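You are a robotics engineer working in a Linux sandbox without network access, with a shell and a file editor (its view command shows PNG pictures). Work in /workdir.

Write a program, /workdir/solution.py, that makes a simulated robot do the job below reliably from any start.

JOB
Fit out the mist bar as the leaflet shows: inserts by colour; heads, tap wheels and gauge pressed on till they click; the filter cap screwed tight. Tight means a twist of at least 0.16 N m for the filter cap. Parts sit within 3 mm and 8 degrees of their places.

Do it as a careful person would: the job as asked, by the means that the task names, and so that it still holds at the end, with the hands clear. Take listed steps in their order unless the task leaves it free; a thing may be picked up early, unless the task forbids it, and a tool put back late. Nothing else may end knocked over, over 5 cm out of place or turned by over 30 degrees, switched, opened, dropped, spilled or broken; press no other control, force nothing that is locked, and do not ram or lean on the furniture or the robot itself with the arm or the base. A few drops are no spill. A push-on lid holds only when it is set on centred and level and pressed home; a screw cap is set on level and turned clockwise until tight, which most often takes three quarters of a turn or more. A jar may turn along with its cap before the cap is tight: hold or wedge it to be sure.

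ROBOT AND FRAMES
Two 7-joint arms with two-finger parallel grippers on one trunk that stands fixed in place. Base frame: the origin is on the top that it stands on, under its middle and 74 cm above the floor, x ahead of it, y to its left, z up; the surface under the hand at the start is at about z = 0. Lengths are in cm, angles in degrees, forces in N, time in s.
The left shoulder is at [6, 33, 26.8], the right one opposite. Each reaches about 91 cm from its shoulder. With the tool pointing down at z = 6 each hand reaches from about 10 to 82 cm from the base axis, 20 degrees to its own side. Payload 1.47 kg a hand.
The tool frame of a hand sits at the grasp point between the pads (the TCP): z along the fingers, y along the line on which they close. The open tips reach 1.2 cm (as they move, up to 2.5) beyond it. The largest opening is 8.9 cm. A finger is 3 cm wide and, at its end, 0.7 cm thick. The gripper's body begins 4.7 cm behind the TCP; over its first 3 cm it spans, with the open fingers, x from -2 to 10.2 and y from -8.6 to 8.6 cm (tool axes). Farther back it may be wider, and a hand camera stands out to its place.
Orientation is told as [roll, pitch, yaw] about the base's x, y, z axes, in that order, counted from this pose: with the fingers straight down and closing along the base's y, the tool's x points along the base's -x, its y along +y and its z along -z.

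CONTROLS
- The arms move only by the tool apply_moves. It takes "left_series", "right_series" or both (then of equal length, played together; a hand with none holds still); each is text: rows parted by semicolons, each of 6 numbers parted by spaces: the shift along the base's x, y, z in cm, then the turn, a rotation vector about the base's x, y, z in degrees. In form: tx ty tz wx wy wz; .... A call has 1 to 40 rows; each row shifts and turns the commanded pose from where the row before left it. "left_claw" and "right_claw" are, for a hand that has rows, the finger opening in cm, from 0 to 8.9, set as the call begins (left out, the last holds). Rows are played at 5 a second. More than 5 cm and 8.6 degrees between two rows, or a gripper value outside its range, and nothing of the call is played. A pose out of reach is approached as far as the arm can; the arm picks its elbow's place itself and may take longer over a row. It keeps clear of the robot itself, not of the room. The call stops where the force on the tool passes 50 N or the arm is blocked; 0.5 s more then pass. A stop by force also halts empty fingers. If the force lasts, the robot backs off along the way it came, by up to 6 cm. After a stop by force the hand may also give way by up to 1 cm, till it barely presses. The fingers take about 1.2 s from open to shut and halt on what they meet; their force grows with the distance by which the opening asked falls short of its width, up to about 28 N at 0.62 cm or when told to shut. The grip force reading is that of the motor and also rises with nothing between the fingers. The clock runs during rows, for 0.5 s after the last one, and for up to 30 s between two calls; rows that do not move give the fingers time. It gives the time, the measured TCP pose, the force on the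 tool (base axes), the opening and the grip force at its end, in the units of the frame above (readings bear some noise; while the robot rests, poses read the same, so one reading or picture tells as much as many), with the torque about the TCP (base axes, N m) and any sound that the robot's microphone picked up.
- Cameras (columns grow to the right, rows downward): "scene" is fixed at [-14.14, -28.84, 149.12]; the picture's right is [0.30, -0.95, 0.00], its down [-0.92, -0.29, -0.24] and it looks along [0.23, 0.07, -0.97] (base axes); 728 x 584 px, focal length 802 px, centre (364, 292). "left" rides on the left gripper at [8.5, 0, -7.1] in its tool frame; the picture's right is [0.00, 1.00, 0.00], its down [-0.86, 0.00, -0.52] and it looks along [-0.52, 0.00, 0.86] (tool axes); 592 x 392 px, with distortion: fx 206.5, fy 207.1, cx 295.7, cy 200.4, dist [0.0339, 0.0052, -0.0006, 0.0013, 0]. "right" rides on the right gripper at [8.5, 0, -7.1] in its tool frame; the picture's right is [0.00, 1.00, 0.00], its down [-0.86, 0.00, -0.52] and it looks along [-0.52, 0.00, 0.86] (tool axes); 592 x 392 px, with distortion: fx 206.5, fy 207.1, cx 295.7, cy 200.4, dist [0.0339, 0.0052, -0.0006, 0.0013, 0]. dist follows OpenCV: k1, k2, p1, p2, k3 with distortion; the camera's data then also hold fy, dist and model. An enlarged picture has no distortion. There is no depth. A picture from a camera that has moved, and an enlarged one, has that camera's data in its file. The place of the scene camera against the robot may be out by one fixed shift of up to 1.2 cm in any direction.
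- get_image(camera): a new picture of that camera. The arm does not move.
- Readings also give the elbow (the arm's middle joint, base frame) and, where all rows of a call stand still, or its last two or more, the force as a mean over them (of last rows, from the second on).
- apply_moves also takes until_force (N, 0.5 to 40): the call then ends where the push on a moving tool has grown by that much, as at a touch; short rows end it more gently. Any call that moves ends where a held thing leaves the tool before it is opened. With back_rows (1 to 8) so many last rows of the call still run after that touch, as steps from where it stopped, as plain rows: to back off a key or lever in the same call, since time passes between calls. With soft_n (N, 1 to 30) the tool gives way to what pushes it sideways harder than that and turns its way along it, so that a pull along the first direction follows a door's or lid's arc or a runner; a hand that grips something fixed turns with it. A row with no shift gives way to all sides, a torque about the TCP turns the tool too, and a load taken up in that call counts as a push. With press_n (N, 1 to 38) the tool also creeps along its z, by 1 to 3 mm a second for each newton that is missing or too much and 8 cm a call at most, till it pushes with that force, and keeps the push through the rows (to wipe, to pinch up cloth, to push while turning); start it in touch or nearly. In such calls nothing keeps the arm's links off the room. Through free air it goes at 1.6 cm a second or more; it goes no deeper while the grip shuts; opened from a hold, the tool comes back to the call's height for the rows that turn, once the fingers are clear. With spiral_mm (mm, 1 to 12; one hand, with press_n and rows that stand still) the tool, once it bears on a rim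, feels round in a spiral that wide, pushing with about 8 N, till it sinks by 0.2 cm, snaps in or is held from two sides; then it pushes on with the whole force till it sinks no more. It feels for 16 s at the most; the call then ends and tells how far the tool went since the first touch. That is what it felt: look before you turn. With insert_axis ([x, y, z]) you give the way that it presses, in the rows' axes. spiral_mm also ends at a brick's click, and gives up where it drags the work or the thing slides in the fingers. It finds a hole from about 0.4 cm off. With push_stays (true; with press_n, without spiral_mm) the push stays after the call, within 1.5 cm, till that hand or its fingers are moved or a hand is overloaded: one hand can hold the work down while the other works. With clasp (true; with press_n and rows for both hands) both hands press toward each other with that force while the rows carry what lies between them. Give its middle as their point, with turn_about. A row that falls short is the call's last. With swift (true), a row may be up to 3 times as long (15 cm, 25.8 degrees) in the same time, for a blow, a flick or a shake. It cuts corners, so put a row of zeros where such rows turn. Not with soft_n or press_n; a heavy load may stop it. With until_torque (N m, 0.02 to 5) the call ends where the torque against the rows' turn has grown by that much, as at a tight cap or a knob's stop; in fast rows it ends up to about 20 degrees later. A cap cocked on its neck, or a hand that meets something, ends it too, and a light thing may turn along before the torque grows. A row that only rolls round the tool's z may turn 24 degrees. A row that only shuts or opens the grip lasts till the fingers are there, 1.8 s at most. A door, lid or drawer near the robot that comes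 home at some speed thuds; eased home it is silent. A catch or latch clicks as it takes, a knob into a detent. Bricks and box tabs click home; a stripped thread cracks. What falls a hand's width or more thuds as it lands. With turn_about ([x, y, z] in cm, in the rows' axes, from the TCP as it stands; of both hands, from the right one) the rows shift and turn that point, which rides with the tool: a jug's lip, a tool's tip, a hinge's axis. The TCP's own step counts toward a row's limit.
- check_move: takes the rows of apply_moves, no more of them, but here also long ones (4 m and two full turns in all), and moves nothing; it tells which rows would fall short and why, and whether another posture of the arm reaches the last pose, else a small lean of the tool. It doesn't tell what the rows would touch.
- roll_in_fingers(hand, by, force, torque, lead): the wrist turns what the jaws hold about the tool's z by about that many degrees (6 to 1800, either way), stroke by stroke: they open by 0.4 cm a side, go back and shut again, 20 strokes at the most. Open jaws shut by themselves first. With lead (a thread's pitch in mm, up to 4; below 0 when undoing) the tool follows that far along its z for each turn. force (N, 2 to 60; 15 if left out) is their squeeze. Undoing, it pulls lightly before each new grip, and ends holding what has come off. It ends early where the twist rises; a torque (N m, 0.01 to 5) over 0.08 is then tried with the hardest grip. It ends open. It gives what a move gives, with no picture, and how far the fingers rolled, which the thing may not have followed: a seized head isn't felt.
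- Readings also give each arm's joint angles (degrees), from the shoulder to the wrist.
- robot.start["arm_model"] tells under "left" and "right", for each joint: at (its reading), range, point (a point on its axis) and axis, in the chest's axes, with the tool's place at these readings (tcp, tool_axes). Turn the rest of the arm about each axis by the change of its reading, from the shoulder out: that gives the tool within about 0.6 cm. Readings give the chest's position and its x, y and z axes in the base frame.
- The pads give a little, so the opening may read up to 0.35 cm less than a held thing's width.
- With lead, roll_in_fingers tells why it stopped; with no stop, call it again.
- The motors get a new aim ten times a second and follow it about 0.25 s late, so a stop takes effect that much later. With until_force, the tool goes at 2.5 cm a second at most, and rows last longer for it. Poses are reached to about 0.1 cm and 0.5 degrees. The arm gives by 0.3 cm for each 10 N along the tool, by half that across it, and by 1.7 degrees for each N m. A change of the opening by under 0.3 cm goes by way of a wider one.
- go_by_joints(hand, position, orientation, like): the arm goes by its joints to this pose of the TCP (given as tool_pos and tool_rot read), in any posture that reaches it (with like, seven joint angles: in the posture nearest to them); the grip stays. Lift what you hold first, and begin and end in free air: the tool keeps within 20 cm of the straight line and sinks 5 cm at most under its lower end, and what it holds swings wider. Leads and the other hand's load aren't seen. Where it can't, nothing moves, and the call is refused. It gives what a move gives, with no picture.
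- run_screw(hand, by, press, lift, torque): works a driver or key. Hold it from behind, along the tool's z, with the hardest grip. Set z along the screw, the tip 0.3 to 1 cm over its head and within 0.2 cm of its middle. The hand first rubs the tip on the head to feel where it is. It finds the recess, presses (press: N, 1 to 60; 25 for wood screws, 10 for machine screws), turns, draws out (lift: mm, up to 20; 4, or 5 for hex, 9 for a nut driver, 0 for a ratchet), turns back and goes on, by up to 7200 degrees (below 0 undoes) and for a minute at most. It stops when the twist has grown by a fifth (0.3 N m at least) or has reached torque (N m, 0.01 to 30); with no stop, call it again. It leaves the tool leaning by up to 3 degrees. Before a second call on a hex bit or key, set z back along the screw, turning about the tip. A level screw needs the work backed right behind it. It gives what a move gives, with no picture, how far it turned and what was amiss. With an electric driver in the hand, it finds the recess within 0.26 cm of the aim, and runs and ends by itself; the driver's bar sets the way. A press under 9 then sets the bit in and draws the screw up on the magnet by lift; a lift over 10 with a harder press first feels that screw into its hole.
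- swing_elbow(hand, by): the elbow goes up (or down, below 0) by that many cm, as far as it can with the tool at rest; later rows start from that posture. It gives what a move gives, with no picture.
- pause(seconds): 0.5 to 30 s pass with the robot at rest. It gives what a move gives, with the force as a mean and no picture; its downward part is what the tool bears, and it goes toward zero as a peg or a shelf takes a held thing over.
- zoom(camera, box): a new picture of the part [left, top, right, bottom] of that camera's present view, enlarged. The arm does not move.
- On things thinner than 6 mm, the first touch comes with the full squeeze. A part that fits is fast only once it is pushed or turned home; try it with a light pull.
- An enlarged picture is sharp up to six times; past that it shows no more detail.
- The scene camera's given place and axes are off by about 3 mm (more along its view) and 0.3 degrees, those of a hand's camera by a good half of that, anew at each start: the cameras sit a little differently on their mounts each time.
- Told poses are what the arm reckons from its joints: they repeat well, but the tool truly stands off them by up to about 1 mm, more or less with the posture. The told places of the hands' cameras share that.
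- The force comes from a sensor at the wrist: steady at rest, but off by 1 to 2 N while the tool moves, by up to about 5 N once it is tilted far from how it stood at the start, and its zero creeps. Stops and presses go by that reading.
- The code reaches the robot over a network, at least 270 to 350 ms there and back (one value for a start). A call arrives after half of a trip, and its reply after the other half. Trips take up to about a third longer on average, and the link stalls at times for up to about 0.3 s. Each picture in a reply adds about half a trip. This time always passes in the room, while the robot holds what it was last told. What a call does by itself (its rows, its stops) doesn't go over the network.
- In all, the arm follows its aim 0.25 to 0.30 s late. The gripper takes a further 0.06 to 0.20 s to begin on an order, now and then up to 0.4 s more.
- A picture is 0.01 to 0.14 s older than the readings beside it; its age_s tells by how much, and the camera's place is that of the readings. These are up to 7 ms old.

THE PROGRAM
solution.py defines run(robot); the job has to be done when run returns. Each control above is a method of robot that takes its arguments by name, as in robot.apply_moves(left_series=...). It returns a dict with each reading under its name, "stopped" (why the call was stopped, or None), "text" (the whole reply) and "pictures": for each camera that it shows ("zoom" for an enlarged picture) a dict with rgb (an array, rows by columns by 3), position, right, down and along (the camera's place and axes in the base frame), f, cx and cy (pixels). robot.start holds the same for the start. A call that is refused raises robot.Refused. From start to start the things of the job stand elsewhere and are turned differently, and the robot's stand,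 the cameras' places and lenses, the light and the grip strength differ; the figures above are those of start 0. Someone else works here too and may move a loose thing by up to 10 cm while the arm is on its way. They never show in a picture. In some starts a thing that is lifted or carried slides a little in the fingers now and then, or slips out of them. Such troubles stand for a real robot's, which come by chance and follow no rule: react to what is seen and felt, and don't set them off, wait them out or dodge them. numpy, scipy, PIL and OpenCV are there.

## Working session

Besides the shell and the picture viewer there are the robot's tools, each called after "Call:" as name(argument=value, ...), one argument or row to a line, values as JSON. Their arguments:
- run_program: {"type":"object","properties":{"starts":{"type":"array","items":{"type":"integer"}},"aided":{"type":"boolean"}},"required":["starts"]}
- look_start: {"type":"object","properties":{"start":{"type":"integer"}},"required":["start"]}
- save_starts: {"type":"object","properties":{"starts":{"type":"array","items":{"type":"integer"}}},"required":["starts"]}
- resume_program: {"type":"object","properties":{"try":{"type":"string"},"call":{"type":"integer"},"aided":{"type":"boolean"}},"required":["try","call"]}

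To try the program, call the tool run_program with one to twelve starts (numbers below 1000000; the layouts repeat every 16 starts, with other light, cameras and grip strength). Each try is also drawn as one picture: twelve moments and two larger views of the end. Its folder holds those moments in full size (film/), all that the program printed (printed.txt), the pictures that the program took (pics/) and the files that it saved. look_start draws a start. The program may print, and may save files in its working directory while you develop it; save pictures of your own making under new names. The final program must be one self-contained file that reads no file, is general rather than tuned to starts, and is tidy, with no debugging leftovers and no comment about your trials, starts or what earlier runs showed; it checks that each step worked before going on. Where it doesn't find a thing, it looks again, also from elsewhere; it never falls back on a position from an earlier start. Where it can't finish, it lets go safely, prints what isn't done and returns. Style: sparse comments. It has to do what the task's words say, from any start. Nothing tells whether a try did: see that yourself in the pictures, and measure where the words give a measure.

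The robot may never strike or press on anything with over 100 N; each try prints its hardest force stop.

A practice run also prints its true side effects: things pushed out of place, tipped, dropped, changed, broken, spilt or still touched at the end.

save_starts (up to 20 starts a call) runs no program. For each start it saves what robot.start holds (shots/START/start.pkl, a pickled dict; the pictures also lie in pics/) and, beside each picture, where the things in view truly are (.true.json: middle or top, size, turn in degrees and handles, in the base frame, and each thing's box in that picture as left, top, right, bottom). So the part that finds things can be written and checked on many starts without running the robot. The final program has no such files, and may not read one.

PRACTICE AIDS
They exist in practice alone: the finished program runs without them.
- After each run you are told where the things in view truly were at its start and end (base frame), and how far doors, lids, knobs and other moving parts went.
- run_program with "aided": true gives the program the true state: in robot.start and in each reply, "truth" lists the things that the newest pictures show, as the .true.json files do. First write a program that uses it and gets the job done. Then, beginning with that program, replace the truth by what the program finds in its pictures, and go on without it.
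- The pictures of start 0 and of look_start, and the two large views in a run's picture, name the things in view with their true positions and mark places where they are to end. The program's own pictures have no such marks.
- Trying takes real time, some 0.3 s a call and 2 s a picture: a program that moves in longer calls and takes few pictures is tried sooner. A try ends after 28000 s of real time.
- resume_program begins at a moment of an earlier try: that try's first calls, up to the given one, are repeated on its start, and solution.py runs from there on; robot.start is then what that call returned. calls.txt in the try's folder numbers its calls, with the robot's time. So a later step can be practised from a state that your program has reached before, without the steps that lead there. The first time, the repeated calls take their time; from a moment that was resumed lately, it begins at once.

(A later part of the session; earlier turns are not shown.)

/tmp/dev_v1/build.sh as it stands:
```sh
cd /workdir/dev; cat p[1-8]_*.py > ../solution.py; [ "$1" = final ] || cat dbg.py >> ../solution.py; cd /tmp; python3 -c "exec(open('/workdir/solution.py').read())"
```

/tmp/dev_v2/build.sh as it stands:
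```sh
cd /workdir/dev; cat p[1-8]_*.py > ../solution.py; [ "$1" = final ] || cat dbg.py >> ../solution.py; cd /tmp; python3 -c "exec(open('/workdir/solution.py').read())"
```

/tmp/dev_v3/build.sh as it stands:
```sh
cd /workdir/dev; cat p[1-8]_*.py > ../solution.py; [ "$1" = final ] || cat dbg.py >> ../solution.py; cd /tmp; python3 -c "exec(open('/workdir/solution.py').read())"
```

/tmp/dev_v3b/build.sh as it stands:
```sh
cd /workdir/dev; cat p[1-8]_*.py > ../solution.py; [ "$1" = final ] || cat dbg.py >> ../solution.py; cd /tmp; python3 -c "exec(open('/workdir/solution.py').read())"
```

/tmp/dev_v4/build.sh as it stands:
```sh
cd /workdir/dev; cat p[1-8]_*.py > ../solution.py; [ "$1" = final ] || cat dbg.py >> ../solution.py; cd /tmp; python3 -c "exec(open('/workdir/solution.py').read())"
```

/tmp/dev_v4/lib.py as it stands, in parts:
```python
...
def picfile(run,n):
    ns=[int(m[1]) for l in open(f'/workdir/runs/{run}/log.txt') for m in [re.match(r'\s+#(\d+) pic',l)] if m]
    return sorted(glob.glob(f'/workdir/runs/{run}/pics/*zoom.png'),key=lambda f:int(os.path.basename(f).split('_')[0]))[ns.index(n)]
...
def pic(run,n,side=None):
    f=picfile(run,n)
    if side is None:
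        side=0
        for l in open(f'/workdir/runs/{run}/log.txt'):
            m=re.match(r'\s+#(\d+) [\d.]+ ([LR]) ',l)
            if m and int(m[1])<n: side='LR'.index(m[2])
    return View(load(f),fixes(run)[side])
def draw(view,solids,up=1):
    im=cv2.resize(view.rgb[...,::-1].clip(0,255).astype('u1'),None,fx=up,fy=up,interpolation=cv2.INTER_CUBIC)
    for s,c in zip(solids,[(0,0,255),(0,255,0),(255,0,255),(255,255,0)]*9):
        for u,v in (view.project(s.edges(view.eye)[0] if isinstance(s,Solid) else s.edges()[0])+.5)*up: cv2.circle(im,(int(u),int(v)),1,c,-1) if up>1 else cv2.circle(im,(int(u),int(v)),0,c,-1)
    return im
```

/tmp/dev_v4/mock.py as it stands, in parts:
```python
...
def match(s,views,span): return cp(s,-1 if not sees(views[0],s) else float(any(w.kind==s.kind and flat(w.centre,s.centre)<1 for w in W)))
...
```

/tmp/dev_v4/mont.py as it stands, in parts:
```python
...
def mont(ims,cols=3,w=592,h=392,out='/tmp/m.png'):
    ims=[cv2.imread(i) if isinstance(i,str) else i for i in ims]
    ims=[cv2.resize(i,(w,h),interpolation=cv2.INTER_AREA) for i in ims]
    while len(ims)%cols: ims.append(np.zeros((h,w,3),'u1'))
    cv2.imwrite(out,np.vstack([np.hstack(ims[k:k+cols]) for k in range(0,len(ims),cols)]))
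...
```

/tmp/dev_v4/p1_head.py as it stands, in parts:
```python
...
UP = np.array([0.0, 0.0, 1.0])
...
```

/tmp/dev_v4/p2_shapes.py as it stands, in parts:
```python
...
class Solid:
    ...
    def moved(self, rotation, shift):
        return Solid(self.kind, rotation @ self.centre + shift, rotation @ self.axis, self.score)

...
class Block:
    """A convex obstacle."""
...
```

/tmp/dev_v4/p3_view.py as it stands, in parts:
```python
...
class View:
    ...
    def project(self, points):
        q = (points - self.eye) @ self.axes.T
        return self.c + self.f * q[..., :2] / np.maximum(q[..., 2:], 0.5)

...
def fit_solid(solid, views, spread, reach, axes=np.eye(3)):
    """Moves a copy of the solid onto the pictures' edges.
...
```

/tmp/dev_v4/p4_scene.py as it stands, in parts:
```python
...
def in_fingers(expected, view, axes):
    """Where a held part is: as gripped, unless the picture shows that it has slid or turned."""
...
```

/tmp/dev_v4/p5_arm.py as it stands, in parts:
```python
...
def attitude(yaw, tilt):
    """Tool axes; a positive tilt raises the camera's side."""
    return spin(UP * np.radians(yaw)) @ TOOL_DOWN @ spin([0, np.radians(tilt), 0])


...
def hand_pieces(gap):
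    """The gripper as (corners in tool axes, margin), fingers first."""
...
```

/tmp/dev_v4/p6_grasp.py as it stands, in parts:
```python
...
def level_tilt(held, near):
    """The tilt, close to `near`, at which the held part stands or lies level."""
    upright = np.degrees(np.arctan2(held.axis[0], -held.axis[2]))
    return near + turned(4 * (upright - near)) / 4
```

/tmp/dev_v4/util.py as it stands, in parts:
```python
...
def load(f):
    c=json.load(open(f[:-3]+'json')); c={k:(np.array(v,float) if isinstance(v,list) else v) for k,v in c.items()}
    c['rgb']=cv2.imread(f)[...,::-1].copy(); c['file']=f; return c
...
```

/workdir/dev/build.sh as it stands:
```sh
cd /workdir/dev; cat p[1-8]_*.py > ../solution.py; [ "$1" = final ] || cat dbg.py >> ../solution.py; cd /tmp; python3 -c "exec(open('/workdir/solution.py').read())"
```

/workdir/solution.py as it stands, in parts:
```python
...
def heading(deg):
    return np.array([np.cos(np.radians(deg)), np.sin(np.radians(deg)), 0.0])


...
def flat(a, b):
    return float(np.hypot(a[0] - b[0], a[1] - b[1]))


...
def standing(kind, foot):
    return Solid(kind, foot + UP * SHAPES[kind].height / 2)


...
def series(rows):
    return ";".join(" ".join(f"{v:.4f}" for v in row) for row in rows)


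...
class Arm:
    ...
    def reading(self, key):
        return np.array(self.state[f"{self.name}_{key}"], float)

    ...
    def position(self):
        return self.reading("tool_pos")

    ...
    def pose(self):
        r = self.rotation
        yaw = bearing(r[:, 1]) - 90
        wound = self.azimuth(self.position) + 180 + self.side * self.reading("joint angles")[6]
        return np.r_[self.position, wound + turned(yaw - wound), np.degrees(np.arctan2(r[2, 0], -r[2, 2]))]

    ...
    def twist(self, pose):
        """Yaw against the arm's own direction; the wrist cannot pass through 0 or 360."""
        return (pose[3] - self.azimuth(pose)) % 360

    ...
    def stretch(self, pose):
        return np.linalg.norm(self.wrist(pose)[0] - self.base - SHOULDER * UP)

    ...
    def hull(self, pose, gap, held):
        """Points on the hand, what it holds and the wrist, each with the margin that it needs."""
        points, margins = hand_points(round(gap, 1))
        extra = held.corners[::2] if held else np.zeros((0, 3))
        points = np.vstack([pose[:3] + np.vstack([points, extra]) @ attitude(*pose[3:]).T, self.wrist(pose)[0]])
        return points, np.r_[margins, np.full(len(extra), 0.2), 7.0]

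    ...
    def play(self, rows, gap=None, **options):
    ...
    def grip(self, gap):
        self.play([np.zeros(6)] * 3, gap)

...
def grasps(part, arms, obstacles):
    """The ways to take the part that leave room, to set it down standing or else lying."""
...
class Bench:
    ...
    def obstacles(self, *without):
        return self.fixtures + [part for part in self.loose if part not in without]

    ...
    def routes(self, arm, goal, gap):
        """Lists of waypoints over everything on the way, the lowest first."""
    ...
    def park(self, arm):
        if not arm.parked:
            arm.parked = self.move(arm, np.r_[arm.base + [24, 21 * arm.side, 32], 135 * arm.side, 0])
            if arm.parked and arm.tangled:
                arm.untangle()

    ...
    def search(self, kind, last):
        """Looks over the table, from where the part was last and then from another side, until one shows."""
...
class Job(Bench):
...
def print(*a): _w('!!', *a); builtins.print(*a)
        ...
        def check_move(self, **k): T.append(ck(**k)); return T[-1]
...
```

```bash
cd /workdir/dev && cat > e12.py <<'E'
def run(robot):
    import re
    job = Job(robot); L, R = job.arms
    for arm in job.arms:
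        arm.play(arm.rows([np.r_[arm.position[:2], 36, arm.pose[3:]]], 4, 8))
    for arm in job.arms: job.park(arm)
    R.grip(2.8)
    print(R.reading("joint angles"), R.base)
    out = open('res.txt', 'w')
    for kind, r, az in (("red", 8.9, -12), ("red", 8.7, 40), ("red", 8.7, -60), ("red", 8.7, 80), ("wheel", 9.4, -12), ("head", 9.6, -12), ("cap", 10.8, -12), ("gauge", 10.0, 20)):
        part = standing(kind, R.base + r * heading(az))
        G = sorted(grasps(part, [R], job.obstacles()), key=lambda g: -g.merit)
        print(kind, r, az, len(G), file=out)
        for g in G[:36]:
            goal = np.r_[g.pose[:2], max(g.pose[2], part.centre[2] + part.depth + 4), g.pose[3:]]
            res = []
            for stops in itertools.islice(job.routes(R, goal, g.gap), 2):
                rows = R.rows(stops + [g.pose], 7, 18)
                t = robot.check_move(right_series=series(rows))['text']
                m = re.search(r'row ([\d, ]+) \(row \d+: (.*?); short by ([\d.]+)', t)
                res.append('OK' if not m else f"{[int(x)-len(rows) for x in m[1].split(',')]}{m[2][-4:]}{m[3]}")
                if not m: break
            pts, mg = R.hull(g.pose, g.gap, None); d = np.hypot(*(pts - R.base)[:, :2].T)
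            print(f"  tw{R.twist(g.pose):4.0f} t{g.pose[4]:4.0f} e{g.edge:2d} gap{g.gap:.1f} r{flat(g.pose,R.base):.1f} z{g.pose[2]:.1f} d{d.min():.2f}@{pts[d.argmin(),2]:.1f} st{R.stretch(g.pose):.1f} m{g.merit:.2f}", res, file=out, flush=True)
E
cat p[1-8]_*.py e12.py > ../solution.py; cd /tmp; python3 - <<'E'
import glob,pickle
exec(''.join(open(f).read() for f in sorted(glob.glob('/workdir/dev/p[1-8]_*.py'))))
class Rb: start=pickle.load(open('/workdir/shots/8/start.pkl','rb'))
job=Job(Rb); L,R=job.arms
for kind, r, az in (("red", 8.9, -12), ("red", 8.7, 40), ("red", 8.7, -60), ("red", 8.7, 80), ("wheel", 9.4, -12), ("head", 9.6, -12), ("cap", 10.8, -12), ("gauge", 10.0, 20)):
    part = standing(kind, R.base + r * heading(az))
    G = sorted(grasps(part, [R], job.obstacles()), key=lambda g: -g.merit)
    print(kind,r,az,len(G),[(round(R.twist(g.pose)),round(g.pose[4]),g.edge,round(g.room,1)) for g in G[:14]])
E
```

```text
red 8.9 -12 14 [(178, -25, 1, np.float64(0.7)), (190, -25, 1, np.float64(0.5)), (178, -30, 1, np.float64(0.7)), (190, -30, 1, np.float64(0.5)), (165, -25, 1, np.float64(0.3)), (165, -30, 1, np.float64(0.2)), (202, -25, 1, np.float64(0.1)), (202, -30, 1, np.float64(0.1)), (153, -30, 1, np.float64(-0.0)), (153, -25, 1, np.float64(-0.0)), (215, -30, 1, np.float64(-0.2)), (140, -30, 1, np.float64(-0.3)), (215, -25, 1, np.float64(-0.2)), (140, -25, 1, np.float64(-0.3))]
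red 8.7 40 11 [(184, -25, 1, np.float64(0.5)), (184, -30, 1, np.float64(0.5)), (172, -25, 1, np.float64(0.4)), (172, -30, 1, np.float64(0.3)), (196, -25, 1, np.float64(0.1)), (196, -30, 1, np.float64(0.1)), (160, -30, 1, np.float64(-0.1)), (159, -25, 1, np.float64(-0.0)), (209, -30, 1, np.float64(-0.3)), (209, -25, 1, np.float64(-0.3)), (147, -25, 1, np.float64(-0.3))]
red 8.7 -60 10 [(180, -25, 1, np.float64(0.6)), (180, -30, 1, np.float64(0.6)), (168, -25, 1, np.float64(0.2)), (192, -25, 1, np.float64(0.2)), (192, -30, 1, np.float64(0.2)), (168, -30, 1, np.float64(0.2)), (205, -30, 1, np.float64(-0.2)), (155, -30, 1, np.float64(-0.2)), (155, -25, 1, np.float64(-0.1)), (205, -25, 1, np.float64(-0.1))]
red 8.7 80 10 [(176, -25, 1, np.float64(0.5)), (176, -30, 1, np.float64(0.5)), (188, -25, 1, np.float64(0.4)), (188, -30, 1, np.float64(0.3)), (164, -25, 1, np.float64(0.1)), (164, -30, 1, np.float64(0.1)), (201, -25, 1, np.float64(-0.0)), (151, -30, 1, np.float64(-0.3)), (151, -25, 1, np.float64(-0.3)), (213, -25, 1, np.float64(-0.3))]
wheel 9.4 -12 4 [(177, -25, 1, np.float64(0.0)), (177, -30, 1, np.float64(-0.1)), (191, -30, 1, np.float64(-0.3)), (191, -25, 1, np.float64(-0.2))]
head 9.6 -12 22 [(191, -25, 0, np.float64(0.5)), (177, -25, 0, np.float64(0.9)), (177, -30, 0, np.float64(0.6)), (164, -25, 0, np.float64(0.3)), (165, -25, 1, np.float64(0.8)), (190, -25, 1, np.float64(1.1)), (177, -25, 1, np.float64(1.4)), (191, -30, 0, np.float64(0.2)), (203, -25, 1, np.float64(0.3)), (165, -30, 1, np.float64(0.9)), (190, -30, 1, np.float64(1.1)), (177, -30, 1, np.float64(1.5)), (203, -30, 1, np.float64(0.4)), (152, -25, 1, np.float64(0.2))]
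cap 10.8 -12 36 [(192, -25, 0, np.float64(0.8)), (177, -25, 0, np.float64(1.4)), (162, -30, 0, np.float64(0.5)), (192, -30, 0, np.float64(0.9)), (177, -30, 0, np.float64(1.5)), (162, -25, 0, np.float64(0.5)), (177, -25, -1, np.float64(0.5)), (216, -25, 1, np.float64(0.6)), (152, -25, 1, np.float64(1.2)), (203, -25, 1, np.float64(1.6)), (165, -25, 1, np.float64(2.2)), (190, -25, 1, np.float64(2.5)), (177, -25, 1, np.float64(3.1)), (216, -30, 1, np.float64(0.6))]
gauge 10.0 20 24 [(201, -25, 1, np.float64(0.9)), (163, -25, 1, np.float64(1.2)), (188, -25, 1, np.float64(1.7)), (176, -25, 1, np.float64(1.9)), (201, -30, 1, np.float64(0.9)), (163, -30, 1, np.float64(1.2)), (188, -30, 1, np.float64(1.7)), (176, -30, 1, np.float64(1.9)), (150, -25, 1, np.float64(0.4)), (150, -30, 1, np.float64(0.4)), (175, -30, 0, np.float64(0.0)), (175, -25, 0, np.float64(0.0)), (214, -25, 1, np.float64(0.2)), (214, -30, 1, np.float64(0.2))]
```

Call:
run_program(
  starts=[8],
)

```text
start 8: the program ran to its end; ended at 87 s after 200 calls; force stops 0; side effects: none; picture: runs/020_start8/film.png
truly, at the start (base frame, cm): mist bar middle [41.8, 0.5, 2.8], turned -89.0 degrees; red flow insert middle [14.8, -34.8, 1.5], turned -4.0 degrees; blue flow insert middle [32.1, -9.4, 1.5], turned 4.0 degrees; yellow flow insert middle [25.5, -28.8, 2.4], turned 85.0 degrees; blue flow insert middle [26.5, -45.3, 1.5], turned 24.0 degrees; red flow insert middle [32.0, -30.8, 2.4], turned -70.0 degrees; filter screen middle [21.0, 7.1, 2.1], turned -3.0 degrees; mist head middle [30.3, -37.8, 3.6], turned -112.0 degrees; tap wheel middle [38.2, 48.6, 0.9], turned -115.0 degrees; mist head middle [22.7, -1.1, 2.7], turned 114.0 degrees; tap wheel middle [47.0, 41.2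, 1.8], turned -6.0 degrees; mist head middle [27.6, -7.1, 2.7], turned -132.0 degrees; tap wheel middle [17.8, 42.7, 0.9], turned -35.0 degrees; mist head middle [19.8, -23.5, 2.7], turned 179.0 degrees; tap wheel middle [38.7, 37.5, 1.8], turned -82.0 degrees; mist head middle [12.7, -25.4, 2.7], turned -146.0 degrees
truly, at the end (base frame, cm): mist bar middle [41.8, 0.5, 2.8], turned -89.0 degrees; red flow insert middle [14.8, -34.8, 1.5], turned -4.0 degrees; blue flow insert middle [32.1, -9.4, 1.5], turned 4.0 degrees; yellow flow insert middle [25.5, -28.8, 2.4], turned 85.0 degrees; blue flow insert middle [26.5, -45.3, 1.5], turned 24.0 degrees; red flow insert middle [32.0, -30.8, 2.4], turned -70.0 degrees; filter screen middle [21.0, 7.1, 2.1], turned -3.0 degrees; mist head middle [30.3, -37.8, 3.6], turned -112.0 degrees; tap wheel middle [38.2, 48.6, 0.9], turned -115.0 degrees; mist head middle [22.7, -1.1, 2.7], turned 114.0 degrees; tap wheel middle [47.0, 41.2, 1.8], turned -6.0 degrees; mist head middle [27.6, -7.1, 2.7], turned -132.0 degrees; tap wheel middle [17.8, 42.7, 0.9], turned -35.0 degrees; mist head middle [19.8, -23.5, 2.7], turned 179.0 degrees; tap wheel middle [38.7, 37.5, 1.8], turned -82.0 degrees; mist head middle [12.7, -25.4, 2.7], turned -146.0 degrees
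[-40.6 -31.5  -0.4 130.9   0.   80.7 -85.6] [  5.98 -33.     0.  ]
```

```bash
cd /workdir && sh dev/build.sh; cut -c1-110 runs/020_start8/res.txt | awk '/^[a-z]/{n=0} n++<15'
```

```text
red 8.9 -12 14
  tw 178 t -25 e 1 gap2.8 r10.8 z3.7 d8.43@2.1 st16.5 m2.09 ['OK']
  tw 190 t -25 e 1 gap2.8 r10.8 z3.7 d8.20@2.1 st16.4 m2.08 ['[-1, 0]body3.9', '[-1, 0]body0.5']
  tw 178 t -30 e 1 gap2.8 r10.9 z3.6 d8.40@2.2 st18.7 m2.02 ['OK']
  tw 190 t -30 e 1 gap2.8 r10.9 z3.6 d8.16@2.2 st18.6 m1.95 ['[-1, 0]body3.6', '[-1, 0]body0.5']
  tw 165 t -25 e 1 gap2.8 r10.7 z3.7 d7.98@2.1 st16.2 m1.65 ['[-1, 0]body3.9', '[-1, 0]body0.5']
  tw 165 t -30 e 1 gap2.8 r10.8 z3.6 d7.95@2.2 st18.5 m1.52 ['[-1, 0]body3.6', '[-1, 0]body0.5']
  tw 202 t -25 e 1 gap1.7 r10.6 z3.7 d7.82@2.0 st15.9 m0.68 ['[-1, 0]body4.0', '[-1, 0]body1.1']
  tw 202 t -30 e 1 gap1.7 r10.7 z3.6 d7.78@2.1 st18.1 m0.64 ['[-1, 0]body3.9', '[-1, 0]body1.1']
  tw 153 t -30 e 1 gap1.7 r10.6 z3.6 d7.65@2.1 st17.8 m-2.62 ['[-1, 0]body3.9', '[-1, 0]body1.1']
  tw 153 t -25 e 1 gap1.7 r10.6 z3.7 d7.69@2.0 st15.6 m-2.86 ['[-1, 0]body4.0', '[-1, 0]body1.1']
  tw 215 t -30 e 1 gap1.7 r10.5 z3.6 d7.49@2.1 st17.3 m-2.95 ['[-1, 0]body4.2', '[-1, 0]body1.5']
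  tw 140 t -30 e 1 gap1.7 r10.4 z3.6 d7.40@2.1 st16.8 m-3.12 ['[-2, -1, 0]body0.5', '[-1, 0]body1.5']
  tw 215 t -25 e 1 gap1.7 r10.4 z3.7 d7.52@2.0 st15.1 m-3.71 ['[-2, -1, 0]body0.3', '[-1, 0]body2.0']
  tw 140 t -25 e 1 gap1.7 r10.3 z3.7 d7.43@2.0 st14.7 m-4.30 ['[-2, -1, 0]body0.4', '[-1, 0]body1.5']
red 8.7 40 11
  tw 184 t -25 e 1 gap2.8 r10.6 z3.7 d8.19@2.1 st16.3 m2.06 ['OK']
  tw 184 t -30 e 1 gap2.8 r10.7 z3.6 d8.15@2.2 st18.5 m1.92 ['OK']
  tw 172 t -25 e 1 gap2.8 r10.6 z3.7 d8.06@2.1 st16.2 m1.81 ['[-1, 0]body3.8', '[-1]body2.3']
  tw 172 t -30 e 1 gap2.8 r10.7 z3.6 d8.03@2.2 st18.5 m1.67 ['[-1, 0]body3.6', '[-1]body0.6']
  tw 196 t -25 e 1 gap1.7 r10.5 z3.7 d7.79@2.0 st16.0 m0.69 ['OK']
  tw 196 t -30 e 1 gap1.7 r10.6 z3.6 d7.75@2.1 st18.2 m0.57 ['[-1, 0]body3.4', '[0]body3.1']
  tw 160 t -30 e 1 gap1.7 r10.6 z3.6 d7.63@2.1 st18.0 m-2.67 ['[-1, 0]body3.9', '[-1, 0]body0.9']
  tw 159 t -25 e 1 gap1.7 r10.5 z3.7 d7.67@2.0 st15.8 m-2.73 ['[-1, 0]body4.0', '[-1, 0]body2.3']
  tw 209 t -30 e 1 gap1.7 r10.4 z3.6 d7.42@2.1 st17.5 m-3.09 ['[-1, 0]body4.0', '[-1, 0]body2.4']
  tw 209 t -25 e 1 gap1.7 r10.3 z3.7 d7.45@2.0 st15.3 m-3.62 ['[-1, 0]body4.0', '[-1, 0]body0.8']
  tw 147 t -25 e 1 gap1.7 r10.2 z3.7 d7.36@2.0 st15.1 m-4.08 ['[-1, 0]body4.2', '[-1, 0]body2.3']
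red 8.7 -60 10
  tw 180 t -25 e 1 gap2.8 r10.6 z3.7 d8.31@2.1 st16.3 m2.09 ['OK']
  tw 180 t -30 e 1 gap2.8 r10.7 z3.6 d8.28@2.2 st18.5 m2.02 ['OK']
  tw 168 t -25 e 1 gap1.7 r10.6 z3.7 d7.92@2.0 st16.1 m0.97 ['OK']
  tw 192 t -25 e 1 gap1.7 r10.6 z3.7 d7.92@2.0 st16.1 m0.97 ['OK']
  tw 192 t -30 e 1 gap1.7 r10.7 z3.6 d7.88@2.1 st18.4 m0.83 ['OK']
  tw 168 t -30 e 1 gap1.7 r10.7 z3.6 d7.88@2.1 st18.4 m0.83 ['OK']
  tw 205 t -30 e 1 gap1.7 r10.5 z3.6 d7.52@2.1 st17.8 m-2.89 ['[-1, 0]body3.6', '[-1, 0]body0.5']
  tw 155 t -30 e 1 gap1.7 r10.5 z3.6 d7.52@2.1 st17.8 m-2.89 ['OK']
  tw 155 t -25 e 1 gap1.7 r10.4 z3.7 d7.55@2.0 st15.6 m-3.16 ['OK']
  tw 205 t -25 e 1 gap1.7 r10.4 z3.7 d7.55@2.0 st15.6 m-3.16 ['[-1, 0]body3.9', '[-1, 0]body0.5']
red 8.7 80 10
  tw 176 t -25 e 1 gap2.8 r10.6 z3.7 d8.19@2.1 st16.3 m2.06 ['OK']
  tw 176 t -30 e 1 gap2.8 r10.7 z3.6 d8.15@2.2 st18.5 m1.92 ['OK']
  tw 188 t -25 e 1 gap2.8 r10.6 z3.7 d8.06@2.1 st16.2 m1.81 ['OK']
  tw 188 t -30 e 1 gap2.8 r10.7 z3.6 d8.03@2.2 st18.5 m1.67 ['OK']
  tw 164 t -25 e 1 gap1.7 r10.5 z3.7 d7.79@2.0 st16.0 m0.69 ['OK']
  tw 164 t -30 e 1 gap1.7 r10.6 z3.6 d7.75@2.1 st18.2 m0.57 ['OK']
  tw 201 t -25 e 1 gap1.7 r10.5 z3.7 d7.67@2.0 st15.8 m-2.73 ['OK']
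  tw 151 t -30 e 1 gap1.7 r10.4 z3.6 d7.42@2.1 st17.5 m-3.09 ['OK']
  tw 151 t -25 e 1 gap1.7 r10.3 z3.7 d7.45@2.0 st15.3 m-3.62 ['OK']
  tw 213 t -25 e 1 gap1.7 r10.2 z3.7 d7.36@2.0 st15.1 m-4.08 ['OK']
wheel 9.4 -12 4
  tw 177 t -25 e 1 gap2.9 r10.1 z3.1 d7.73@1.4 st15.6 m0.16 ['[-1, 0]body5.3', '[-1, 0]body0.9']
  tw 177 t -30 e 1 gap2.9 r10.1 z3.1 d7.62@1.7 st17.9 m-2.71 ['[-1, 0]body5.2', '[-1, 0]body1.0']
  tw 191 t -30 e 1 gap2.9 r10.1 z3.1 d7.37@1.7 st17.7 m-3.22 ['[-1, 0]body5.4', '[-1, 0]body1.6']
  tw 191 t -25 e 1 gap2.9 r10.1 z3.1 d7.48@1.4 st15.5 m-3.45 ['[-1, 0]body5.4', '[-1, 0]body1.4']
head 9.6 -12 22
  tw 191 t -25 e 0 gap4.4 r10.8 z3.8 d8.21@2.3 st16.4 m3.24 ['[-1, 0]body1.5', '[-1, 0]body0.4']
  tw 177 t -25 e 0 gap4.4 r10.8 z3.8 d8.58@2.3 st16.5 m3.24 ['OK']
  tw 177 t -30 e 0 gap4.4 r10.6 z3.8 d8.29@2.6 st18.5 m3.19 ['[-1, 0]body1.2', '[0]body5.0']
  tw 164 t -25 e 0 gap4.4 r10.7 z3.8 d7.95@2.3 st16.2 m2.74 ['[-1, 0]body1.5', '[-1, 0]body0.4']
  tw 165 t -25 e 1 gap4.4 r11.2 z3.8 d8.49@2.3 st16.7 m2.74 ['OK']
  tw 190 t -25 e 1 gap4.4 r11.3 z3.8 d8.75@2.3 st16.9 m2.74 ['OK']
  tw 177 t -25 e 1 gap4.4 r11.3 z3.8 d9.10@2.3 st17.0 m2.74 ['OK']
  tw 191 t -30 e 0 gap4.4 r10.6 z3.8 d7.92@2.6 st18.4 m2.64 ['[-1, 0]body1.4', '[-1, 0]body0.8']
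  tw 203 t -25 e 1 gap4.4 r11.2 z3.8 d8.04@2.3 st16.4 m2.43 ['[-1, 0]body1.4', '[-1, 0]body0.4']
  tw 165 t -30 e 1 gap4.4 r11.4 z3.8 d8.55@2.5 st19.1 m2.33 ['OK']
  tw 190 t -30 e 1 gap4.4 r11.5 z3.8 d8.82@2.5 st19.2 m2.33 ['OK']
  tw 177 t -30 e 1 gap4.4 r11.5 z3.8 d9.17@2.5 st19.4 m2.33 ['OK']
  tw 203 t -30 e 1 gap4.4 r11.3 z3.8 d8.11@2.5 st18.7 m2.15 ['[-1, 0]body1.2', '[0]body5.4']
  tw 152 t -25 e 1 gap3.3 r11.1 z3.8 d7.91@2.2 st16.1 m1.60 ['[-1, 0]body1.4', '[-1, 0]body0.4']
cap 10.8 -12 36
  tw 192 t -25 e 0 gap6.5 r10.9 z3.7 d8.51@2.5 st16.4 m3.24 ['[-1, 0]body3.6', '[-1, 0]body0.4']
  tw 177 t -25 e 0 gap6.5 r10.9 z3.7 d9.08@2.5 st16.5 m3.24 ['OK']
  tw 162 t -30 e 0 gap6.5 r11.0 z3.6 d8.25@2.7 st18.6 m3.19 ['[-1, 0]body3.4', '[0]body3.6']
  tw 192 t -30 e 0 gap6.5 r11.1 z3.6 d8.60@2.7 st18.8 m3.19 ['[-1, 0]body3.3', '[0]body3.3']
  tw 177 t -30 e 0 gap6.5 r11.1 z3.6 d9.16@2.7 st18.9 m3.19 ['OK']
  tw 162 t -25 e 0 gap6.5 r10.9 z3.7 d8.16@2.5 st16.3 m3.16 ['[-1, 0]body3.7', '[-1, 0]body0.4']
  tw 177 t -25 e-1 gap6.5 r10.0 z2.9 d8.21@1.7 st15.4 m2.16 ['[-1, 0]body3.8', '[-1, 0]body0.9']
  tw 216 t -25 e 1 gap6.5 r12.2 z3.6 d8.33@2.5 st16.6 m1.99 ['OK']
  tw 152 t -25 e 1 gap6.5 r12.4 z3.6 d8.90@2.5 st17.2 m1.99 ['OK']
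  tw 203 t -25 e 1 gap6.5 r12.5 z3.6 d9.31@2.5 st17.5 m1.99 ['OK']
  tw 165 t -25 e 1 gap6.5 r12.5 z3.6 d9.91@2.5 st17.9 m1.99 ['OK']
  tw 190 t -25 e 1 gap6.5 r12.6 z3.6 d10.25@2.5 st18.1 m1.99 ['OK']
  tw 177 t -25 e 1 gap6.5 r12.6 z3.6 d10.76@2.5 st18.2 m1.99 ['OK']
  tw 216 t -30 e 1 gap6.5 r12.3 z3.5 d8.32@2.5 st18.8 m1.93 ['OK']
gauge 10.0 20 24
  tw 201 t -25 e 1 gap5.2 r11.7 z3.4 d8.62@2.0 st16.8 m2.13 ['OK']
  tw 163 t -25 e 1 gap5.2 r11.7 z3.4 d8.91@2.0 st17.0 m2.13 ['OK']
  tw 188 t -25 e 1 gap5.2 r11.8 z3.4 d9.40@2.0 st17.3 m2.13 ['OK']
  tw 176 t -25 e 1 gap5.2 r11.8 z3.4 d9.63@2.0 st17.3 m2.13 ['OK']
  tw 201 t -30 e 1 gap5.2 r11.8 z3.1 d8.63@1.9 st19.1 m2.09 ['OK']
  tw 163 t -30 e 1 gap5.2 r11.8 z3.1 d8.91@1.9 st19.3 m2.09 ['OK']
  tw 188 t -30 e 1 gap5.2 r11.9 z3.1 d9.40@1.9 st19.6 m2.09 ['OK']
  tw 176 t -30 e 1 gap5.2 r11.9 z3.1 d9.63@1.9 st19.6 m2.09 ['OK']
  tw 150 t -25 e 1 gap5.2 r11.5 z3.4 d8.08@2.0 st16.3 m1.89 ['[-1, 0]body3.8', '[-1]body0.5']
  tw 150 t -30 e 1 gap5.2 r11.6 z3.1 d8.08@1.9 st18.5 m1.86 ['OK']
  tw 175 t -30 e 0 gap4.1 r10.1 z3.8 d7.70@2.5 st18.0 m1.50 ['[-1, 0]body4.2', '[-1, 0]body1.1']
  tw 175 t -25 e 0 gap4.1 r10.0 z3.8 d7.70@2.2 st15.7 m1.29 ['[-1, 0]body4.3', '[-1, 0]body2.0']
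  tw 214 t -25 e 1 gap4.6 r11.5 z3.4 d7.92@1.9 st16.0 m1.27 ['OK']
  tw 214 t -30 e 1 gap4.6 r11.6 z3.1 d7.92@1.8 st18.2 m1.22 ['OK']
```

```bash
cd /workdir && grep -h "^!!" runs/01[369]_*/log.txt | sort | uniq -c | sort -rn | head -20; f(){ sed -n $2,$3p runs/019_start$1/log.txt | sed "s/\['head pan, tilt: \[[^]]*\]'\]//; s/j\[[^]]*\]//" | cut -c1-175; echo .....; }; f 40 622 646; f 32 508 514; grep -h "^measure_held" runs/019_*/log.txt | awk '{t=$NF; if (t>3||t<-3) print}' | cut -c1-90; cd dev; python3 - <<'E'
from lib import *
import re
n40=[int(m[1]) for l in open('/workdir/runs/019_start40/log.txt').readlines()[622:638] for m in [re.match(r'\s+#(\d+) pic',l)] if m]
mont([picfile('019_start32',412),picfile('019_start32',417),picfile('019_start40',n40[-2]),picfile('019_start40',n40[-1])],2,520,344)
E
```

```text
    146 !! the left arm fell short of its pose
     29 !! the wheel is not where it should be
     28 !! there is no way to grip the red insert
     26 !! the cap is not where it should be
     25 !! the gauge is not where it should be
     20 !! the cap does not go on
     13 !! there is no free spot to set a part down
     12 !! there is no way to grip the yellow insert
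     12 !! there is no way to grip the wheel
     12 !! the right arm fell short of its pose
      9 !! a red part is not where it should be
      4 !! the head is not where it should be
      4 !! the fingers met something on the way down
      4 !! a wheel part is not where it should be
      3 !! the wheel part does not go on
      3 !! the red part has turned in the fingers
      3 !! Not done: the gauge 22.6 cm along the bar from the first socket
      3 !! Not done: the cap 28.0 cm along the bar from the first socket
      2 !! the head does not go down to its seat
      2 !! the gauge has turned in the fingers
  #534 804.1 R [29.95 -54.02 32.06 225.10 -0.10] F[-0.3, 0.4, -0.2] g3.67   
  #536 806.5 L [37.50 29.86 16.91 105.00 -0.10] F[-0.2, 0.2, -0.3] g3.28   
  #537 pic
locate <gauge [38.92 24.52 2.42] l0.1 h-148 s0.92> 1 -> <gauge [38.91 24.54 2.25] l0.0 h-105 s0.98>
examine  L <gauge [38.87 24.56 2.16] l0.4 h-106 s0.98> 105.00 False -> [<gauge [38.91 24.54 2.25] l0.0 h-105 s0.98> []]
  #539 810.4 L [38.96 24.60 7.64 105.00 0.00] F[0.0, 0.1, 0.1] g5.17  {'left_claw': 5.200000412070322} 
  #540 pic
locate <gauge [38.91 24.54 2.25] l0.0 h-105 s0.98> 2 -> <gauge [38.92 24.54 2.25] l0.0 h-172 s0.87>
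  #541 814.4 L [38.87 24.48 4.45 105.00 0.00] F[0.0, 0.0, 0.2] g5.17  {'until_force': 4} 
  #542 816.4 L [38.83 24.50 4.50 105.00 0.20] F[0.2, -0.2, 0.6] g3.57  {'left_claw': 0.0} 
pick  <gauge [38.91 24.54 2.25] l0.0 h-105 s0.98> <gauge y13.8> [] -> <left [38.92 24.54 4.44 105.00 0.00] gap5.2 fin0 e0 room3.33 held[0.00 0.00 2.19]>
  #544 819.4 L [41.26 9.08 9.69 91.00 -0.20] F[0.0, -0.1, -0.4] g3.57   
  #545 pic
fit_bar [<bar [43.49 -4.59] 0.80> 0.71] [-0.07 0.04 -0.14 0.20 -0.03 0.03]
in_fingers <gauge [41.27 9.11 7.44] l0.3 h-134 s0.00> -> <gauge [41.41 8.60 7.91] l18.1 h-90 s1.00>
measure_held <gauge [0.49 -0.13 1.78] l162.1 h-0 s1.00> tilt 17.9
!! the gauge has turned in the fingers
  #547 823.3 L [32.05 27.56 4.97 105.81 18.00] F[0.1, -0.4, -0.3] g3.57   
  #548 pic
in_fingers <gauge [32.45 26.62 3.43] l0.3 h29 s1.00> -> <gauge [32.46 26.53 3.44] l0.3 h30 s0.80>
measure_held <gauge [0.57 -0.12 1.80] l162.1 h0 s0.80> tilt 17.9
  #549 825.4 L [32.06 27.53 4.72 106.25 17.90] F[0.3, 0.3, 0.4] g3.57  {'until_force': 2.5} ['stopped in row 4 (left hand): the force on the tool changed by as much as was ask
  #550 827.7 L [32.06 27.53 4.72 106.25 17.90] F[0.0, -0.1, -0.3] g4.91  {'left_claw': 4.97} 
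  #552 830.6 L [31.03 31.86 18.04 104.90 0.00] F[0.2, 0.2, -0.1] g4.91   
  #553 pic
.....
  #419 762.4 L [22.52 -0.99 4.98 54.56 17.70] F[-0.5, 0.3, -0.8] g3.59   
  #420 pic
in_fingers <gauge [21.97 -1.92 3.52] l0.2 h116 s0.97> -> <gauge [21.99 -1.90 3.48] l0.2 h113 s0.76>
measure_held <gauge [0.55 -0.09 1.75] l162.4 h0 s0.76> tilt 17.6
  #421 765.9 L [22.53 -0.98 3.78 54.56 17.70] F[-0.6, 0.6, 0.1] g3.59  {'until_force': 2.5} ['stopped in row 10 (left hand): the force on the tool changed by as much as was as
  #422 768.1 L [22.53 -0.98 3.77 54.57 17.60] F[-0.8, 0.4, -0.2] g4.92  {'left_claw': 4.99} 
  #424 774.2 L [29.98 53.94 32.05 135.20 -0.10] F[-0.4, 0.5, -0.2] g4.92   
.....
measure_held <yellow [0.44 -0.14 2.17] l165.0 h180 s0.93> tilt -15.0
measure_held <blue [0.39 0.04 2.18] l165.0 h-180 s1.00> tilt -15.0
measure_held <red [0.80 0.14 2.21] l155.0 h-180 s1.00> tilt -25.0
measure_held <head [-1.13 -0.06 2.67] l75.0 h-180 s0.93> tilt -15.0
measure_held <head [-1.05 -0.05 1.96] l155.0 h-180 s0.67> tilt -25.0
measure_held <head [0.60 0.14 2.00] l120.0 h-0 s0.65> tilt -30.0
measure_held <gauge [0.58 -0.09 1.72] l162.4 h-0 s0.97> tilt 17.6
measure_held <gauge [0.55 -0.09 1.75] l162.4 h0 s0.76> tilt 17.6
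measure_held <screen [-0.84 0.05 2.27] l155.0 h-180 s1.00> tilt -25.0
measure_held <wheel [1.01 0.07 1.94] l165.0 h180 s0.89> tilt -15.0
measure_held <wheel [1.14 0.04 1.99] l165.0 h-180 s1.00> tilt -15.0
measure_held <blue [0.33 -0.07 2.21] l165.0 h-180 s1.00> tilt -15.0
measure_held <head [-0.02 0.07 1.26] l172.4 h0 s0.89> tilt 7.6
measure_held <head [-0.58 -0.04 1.48] l155.0 h-180 s0.78> tilt -25.0
measure_held <head [-0.07 0.06 1.07] l173.8 h-0 s0.90> tilt 6.2
measure_held <screen [-0.66 -0.02 2.34] l155.0 h180 s1.00> tilt -25.0
measure_held <wheel [1.08 -0.08 1.99] l155.0 h180 s0.97> tilt -25.0
measure_held <yellow [0.36 -0.10 2.14] l165.0 h-180 s1.00> tilt -15.0
measure_held <blue [0.81 0.07 2.24] l155.0 h180 s1.00> tilt -25.0
measure_held <red [0.36 0.09 2.23] l165.0 h180 s1.00> tilt -15.0
measure_held <head [0.84 0.20 1.99] l120.0 h0 s0.98> tilt -30.0
measure_held <yellow [0.47 -0.17 2.13] l165.0 h180 s1.00> tilt -15.0
measure_held <red [0.22 0.03 2.17] l165.0 h-180 s1.00> tilt -15.0
measure_held <head [-1.09 -0.13 1.44] l165.0 h-180 s0.87> tilt -15.0
measure_held <gauge [0.87 -0.05 2.26] l155.1 h180 s1.00> tilt -24.9
measure_held <wheel [1.11 -0.00 1.97] l155.0 h180 s1.00> tilt -25.0
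measure_held <yellow [0.42 -0.08 2.20] l165.0 h180 s1.00> tilt -15.0
measure_held <blue [-1.04 -0.12 1.96] l154.8 h-0 s0.95> tilt 25.2
measure_held <red [-0.88 0.07 2.98] l155.0 h-180 s0.85> tilt -25.0
measure_held <head [-1.12 -0.18 1.43] l165.0 h180 s0.87> tilt -15.0
measure_held <head [-0.62 -0.02 1.58] l155.0 h-180 s0.80> tilt -25.0
measure_held <gauge [0.49 -0.13 1.78] l162.1 h-0 s1.00> tilt 17.9
measure_held <gauge [0.57 -0.12 1.80] l162.1 h0 s0.80> tilt 17.9
measure_held <cap [0.78 -0.07 1.93] l155.0 h-180 s0.97> tilt -25.0
measure_held <wheel [1.18 0.11 2.01] l155.0 h180 s1.00> tilt -25.0
measure_held <head [-0.58 0.06 1.55] l155.0 h180 s0.86> tilt -25.0
measure_held <head [-1.09 -0.17 1.45] l165.0 h-180 s0.86> tilt -15.0
measure_held <screen [-0.94 -0.09 2.02] l165.0 h180 s0.77> tilt -15.0
measure_held <cap [0.82 -0.09 1.92] l155.0 h-180 s0.84> tilt -25.0
measure_held <wheel [1.10 -0.09 1.98] l155.0 h180 s1.00> tilt -25.0
measure_held <yellow [-0.85 -0.07 2.85] l155.0 h180 s0.97> tilt -25.0
measure_held <blue [0.92 0.08 2.12] l155.0 h-180 s1.00> tilt -25.0
measure_held <head [-0.55 0.14 1.45] l155.0 h-180 s0.76> tilt -25.0
measure_held <head [-1.08 -0.00 1.48] l165.0 h180 s0.83> tilt -15.0
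measure_held <head [0.82 0.04 3.00] l70.0 h-0 s0.85> tilt 20.0
measure_held <head [0.68 0.04 1.90] l120.1 h0 s0.91> tilt -30.1
measure_held <head [0.81 0.15 1.90] l120.0 h-0 s0.98> tilt -30.0
measure_held <wheel [1.06 0.10 2.05] l155.0 h180 s1.00> tilt -25.0
measure_held <yellow [-1.44 0.15 2.00] l160.0 h-0 s0.96> tilt 20.0
measure_held <blue [0.37 -0.08 2.17] l165.0 h-180 s1.00> tilt -15.0
measure_held <head [-1.19 0.04 1.41] l165.0 h180 s0.77> tilt -15.0
measure_held <head [0.58 -0.08 1.95] l120.1 h-0 s0.94> tilt -30.1
measure_held <gauge [-0.00 0.04 2.31] l150.0 h180 s0.92> tilt -30.0
```

View /tmp/m.png

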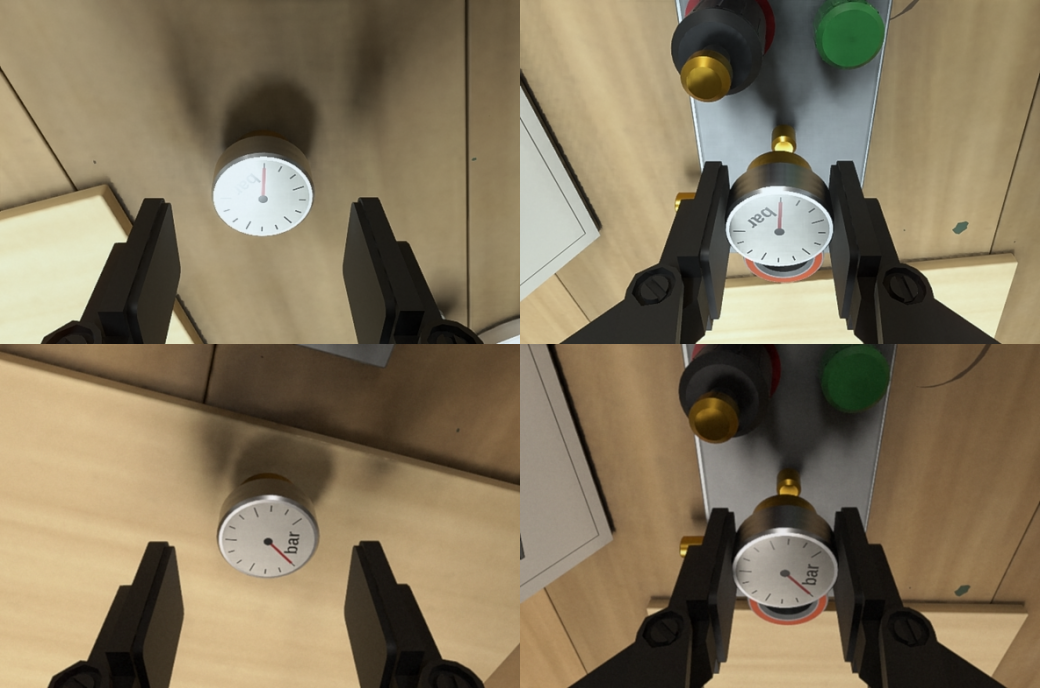

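```bash
cd /workdir/dev && cat > t_sl.py <<'E'
from lib import *
import re
ims=[]
for run,n in (('019_start32',417),('019_start40',545)):
    L=open(f'/workdir/runs/{run}/log.txt').read()
    m=re.search(rf'#{n-1} \S+ [LR] \[(.*?)\].*?g([\d.]+)',L); pose=np.array(m[1].split(),float); gap=float(m[2])
    R=attitude(*pose[3:]); v=pic(run,n)
    v.hand=[Block(pose[:3]+c@R.T) for c,_ in hand_pieces(gap)[:6]]
    e=Solid('gauge',np.array([0,0,2.19]),-UP).moved(R,pose[:3])
    def show(tag,s): 
        h=s.moved(R.T,-pose[:3]@R); print(tag,h.centre.round(2),round(level_tilt(h,0),1),round(s.score,2))
    show('first',fit_solid(e,[v],[0.1,0.2,0.03,0.1,0.1,0.1],0.3,R))
    for slide in (0.3,0.8,1.3,-0.3,-0.8):
        show(f'slide {slide}',fit_solid(Solid('gauge',e.centre-slide*UP,e.axis),[v],[0.07,0.2,0.4,0.1,0.1,0.1],0.3,R))
    best=None
    for dx,dz in itertools.product((-0.5,0,0.5),(-0.5,0,0.5)):
        s=fit_solid(Solid('gauge',e.centre+R@[dx,0,dz],e.axis),[v],[0.4,0.2,0.4,0.1,0.1,0.1],0.3,R); show(f'free {dx} {dz}',s)
        if best is None or s.score>best.score: best=s
    t=in_fingers(e,v,R); show('chosen',t)
    c=v.project(t.centre).astype(int)*3
    ims+=[draw(v,[s],3)[max(c[1]-260,0):c[1]+260,c[0]-300:c[0]+300] for s in (e,best,t)]
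mont(ims,3,480,416)
E
python3 t_sl.py
```

```text
first [-0.12 -0.11  2.19] 0.0 0.67
slide 0.3 [0.   0.04 2.29] 0.0 0.37
slide 0.8 [-0.01  0.03  3.  ] -0.0 0.21
slide 1.3 [ 0.03 -0.07  3.49] -0.0 0.4
slide -0.3 [-0.08 -0.11  2.16] 0.0 0.69
slide -0.8 [-0.    0.1   1.41] -0.0 0.27
free -0.5 -0.5 [-0.86  0.01  2.01] -0.0 0.21
free -0.5 0 [-0.58  0.19  2.17] 0.0 0.27
free -0.5 0.5 [-0.16 -0.11  2.23] 0.0 0.67
free 0 -0.5 [ 0.44 -0.07  1.35] 0.0 0.5
free 0 0 [-0.14 -0.11  2.21] 0.0 0.67
free 0 0.5 [0.03 0.13 2.48] -0.0 0.26
free 0.5 -0.5 [ 0.07 -0.09  2.06] 0.0 0.63
free 0.5 0 [0.53 0.02 2.18] 0.0 0.17
free 0.5 0.5 [ 0.74 -0.1   2.51] -0.0 0.39
chosen [ 0.6  -0.08  1.72] 17.4 0.97
first [-0.03 -0.13  2.18] 0.0 0.61
slide 0.3 [0.01 0.03 2.29] 0.0 0.32
slide 0.8 [-0.02  0.04  3.06] 0.0 0.23
slide 1.3 [ 0.01 -0.11  3.52] -0.0 0.4
slide -0.3 [-0.13 -0.13  2.23] 0.0 0.67
slide -0.8 [-0.04  0.08  1.65] -0.0 0.32
free -0.5 -0.5 [-0.37  0.14  1.89] 0.0 0.33
free -0.5 0 [-0.55  0.1   2.29] -0.0 0.32
free -0.5 0.5 [-0.23 -0.14  2.32] -0.0 0.67
free 0 -0.5 [ 0.36 -0.12  1.45] 0.0 0.56
free 0 0 [-0.21 -0.13  2.3 ] -0.0 0.67
free 0 0.5 [-0.    0.13  2.47] 0.0 0.29
free 0.5 -0.5 [ 0.04 -0.14  2.12] -0.0 0.61
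free 0.5 0 [0.57 0.15 2.03] -0.0 0.22
free 0.5 0.5 [ 0.45 -0.14  2.89] 0.0 0.41
chosen [ 0.47 -0.13  1.83] 18.2 0.97
```

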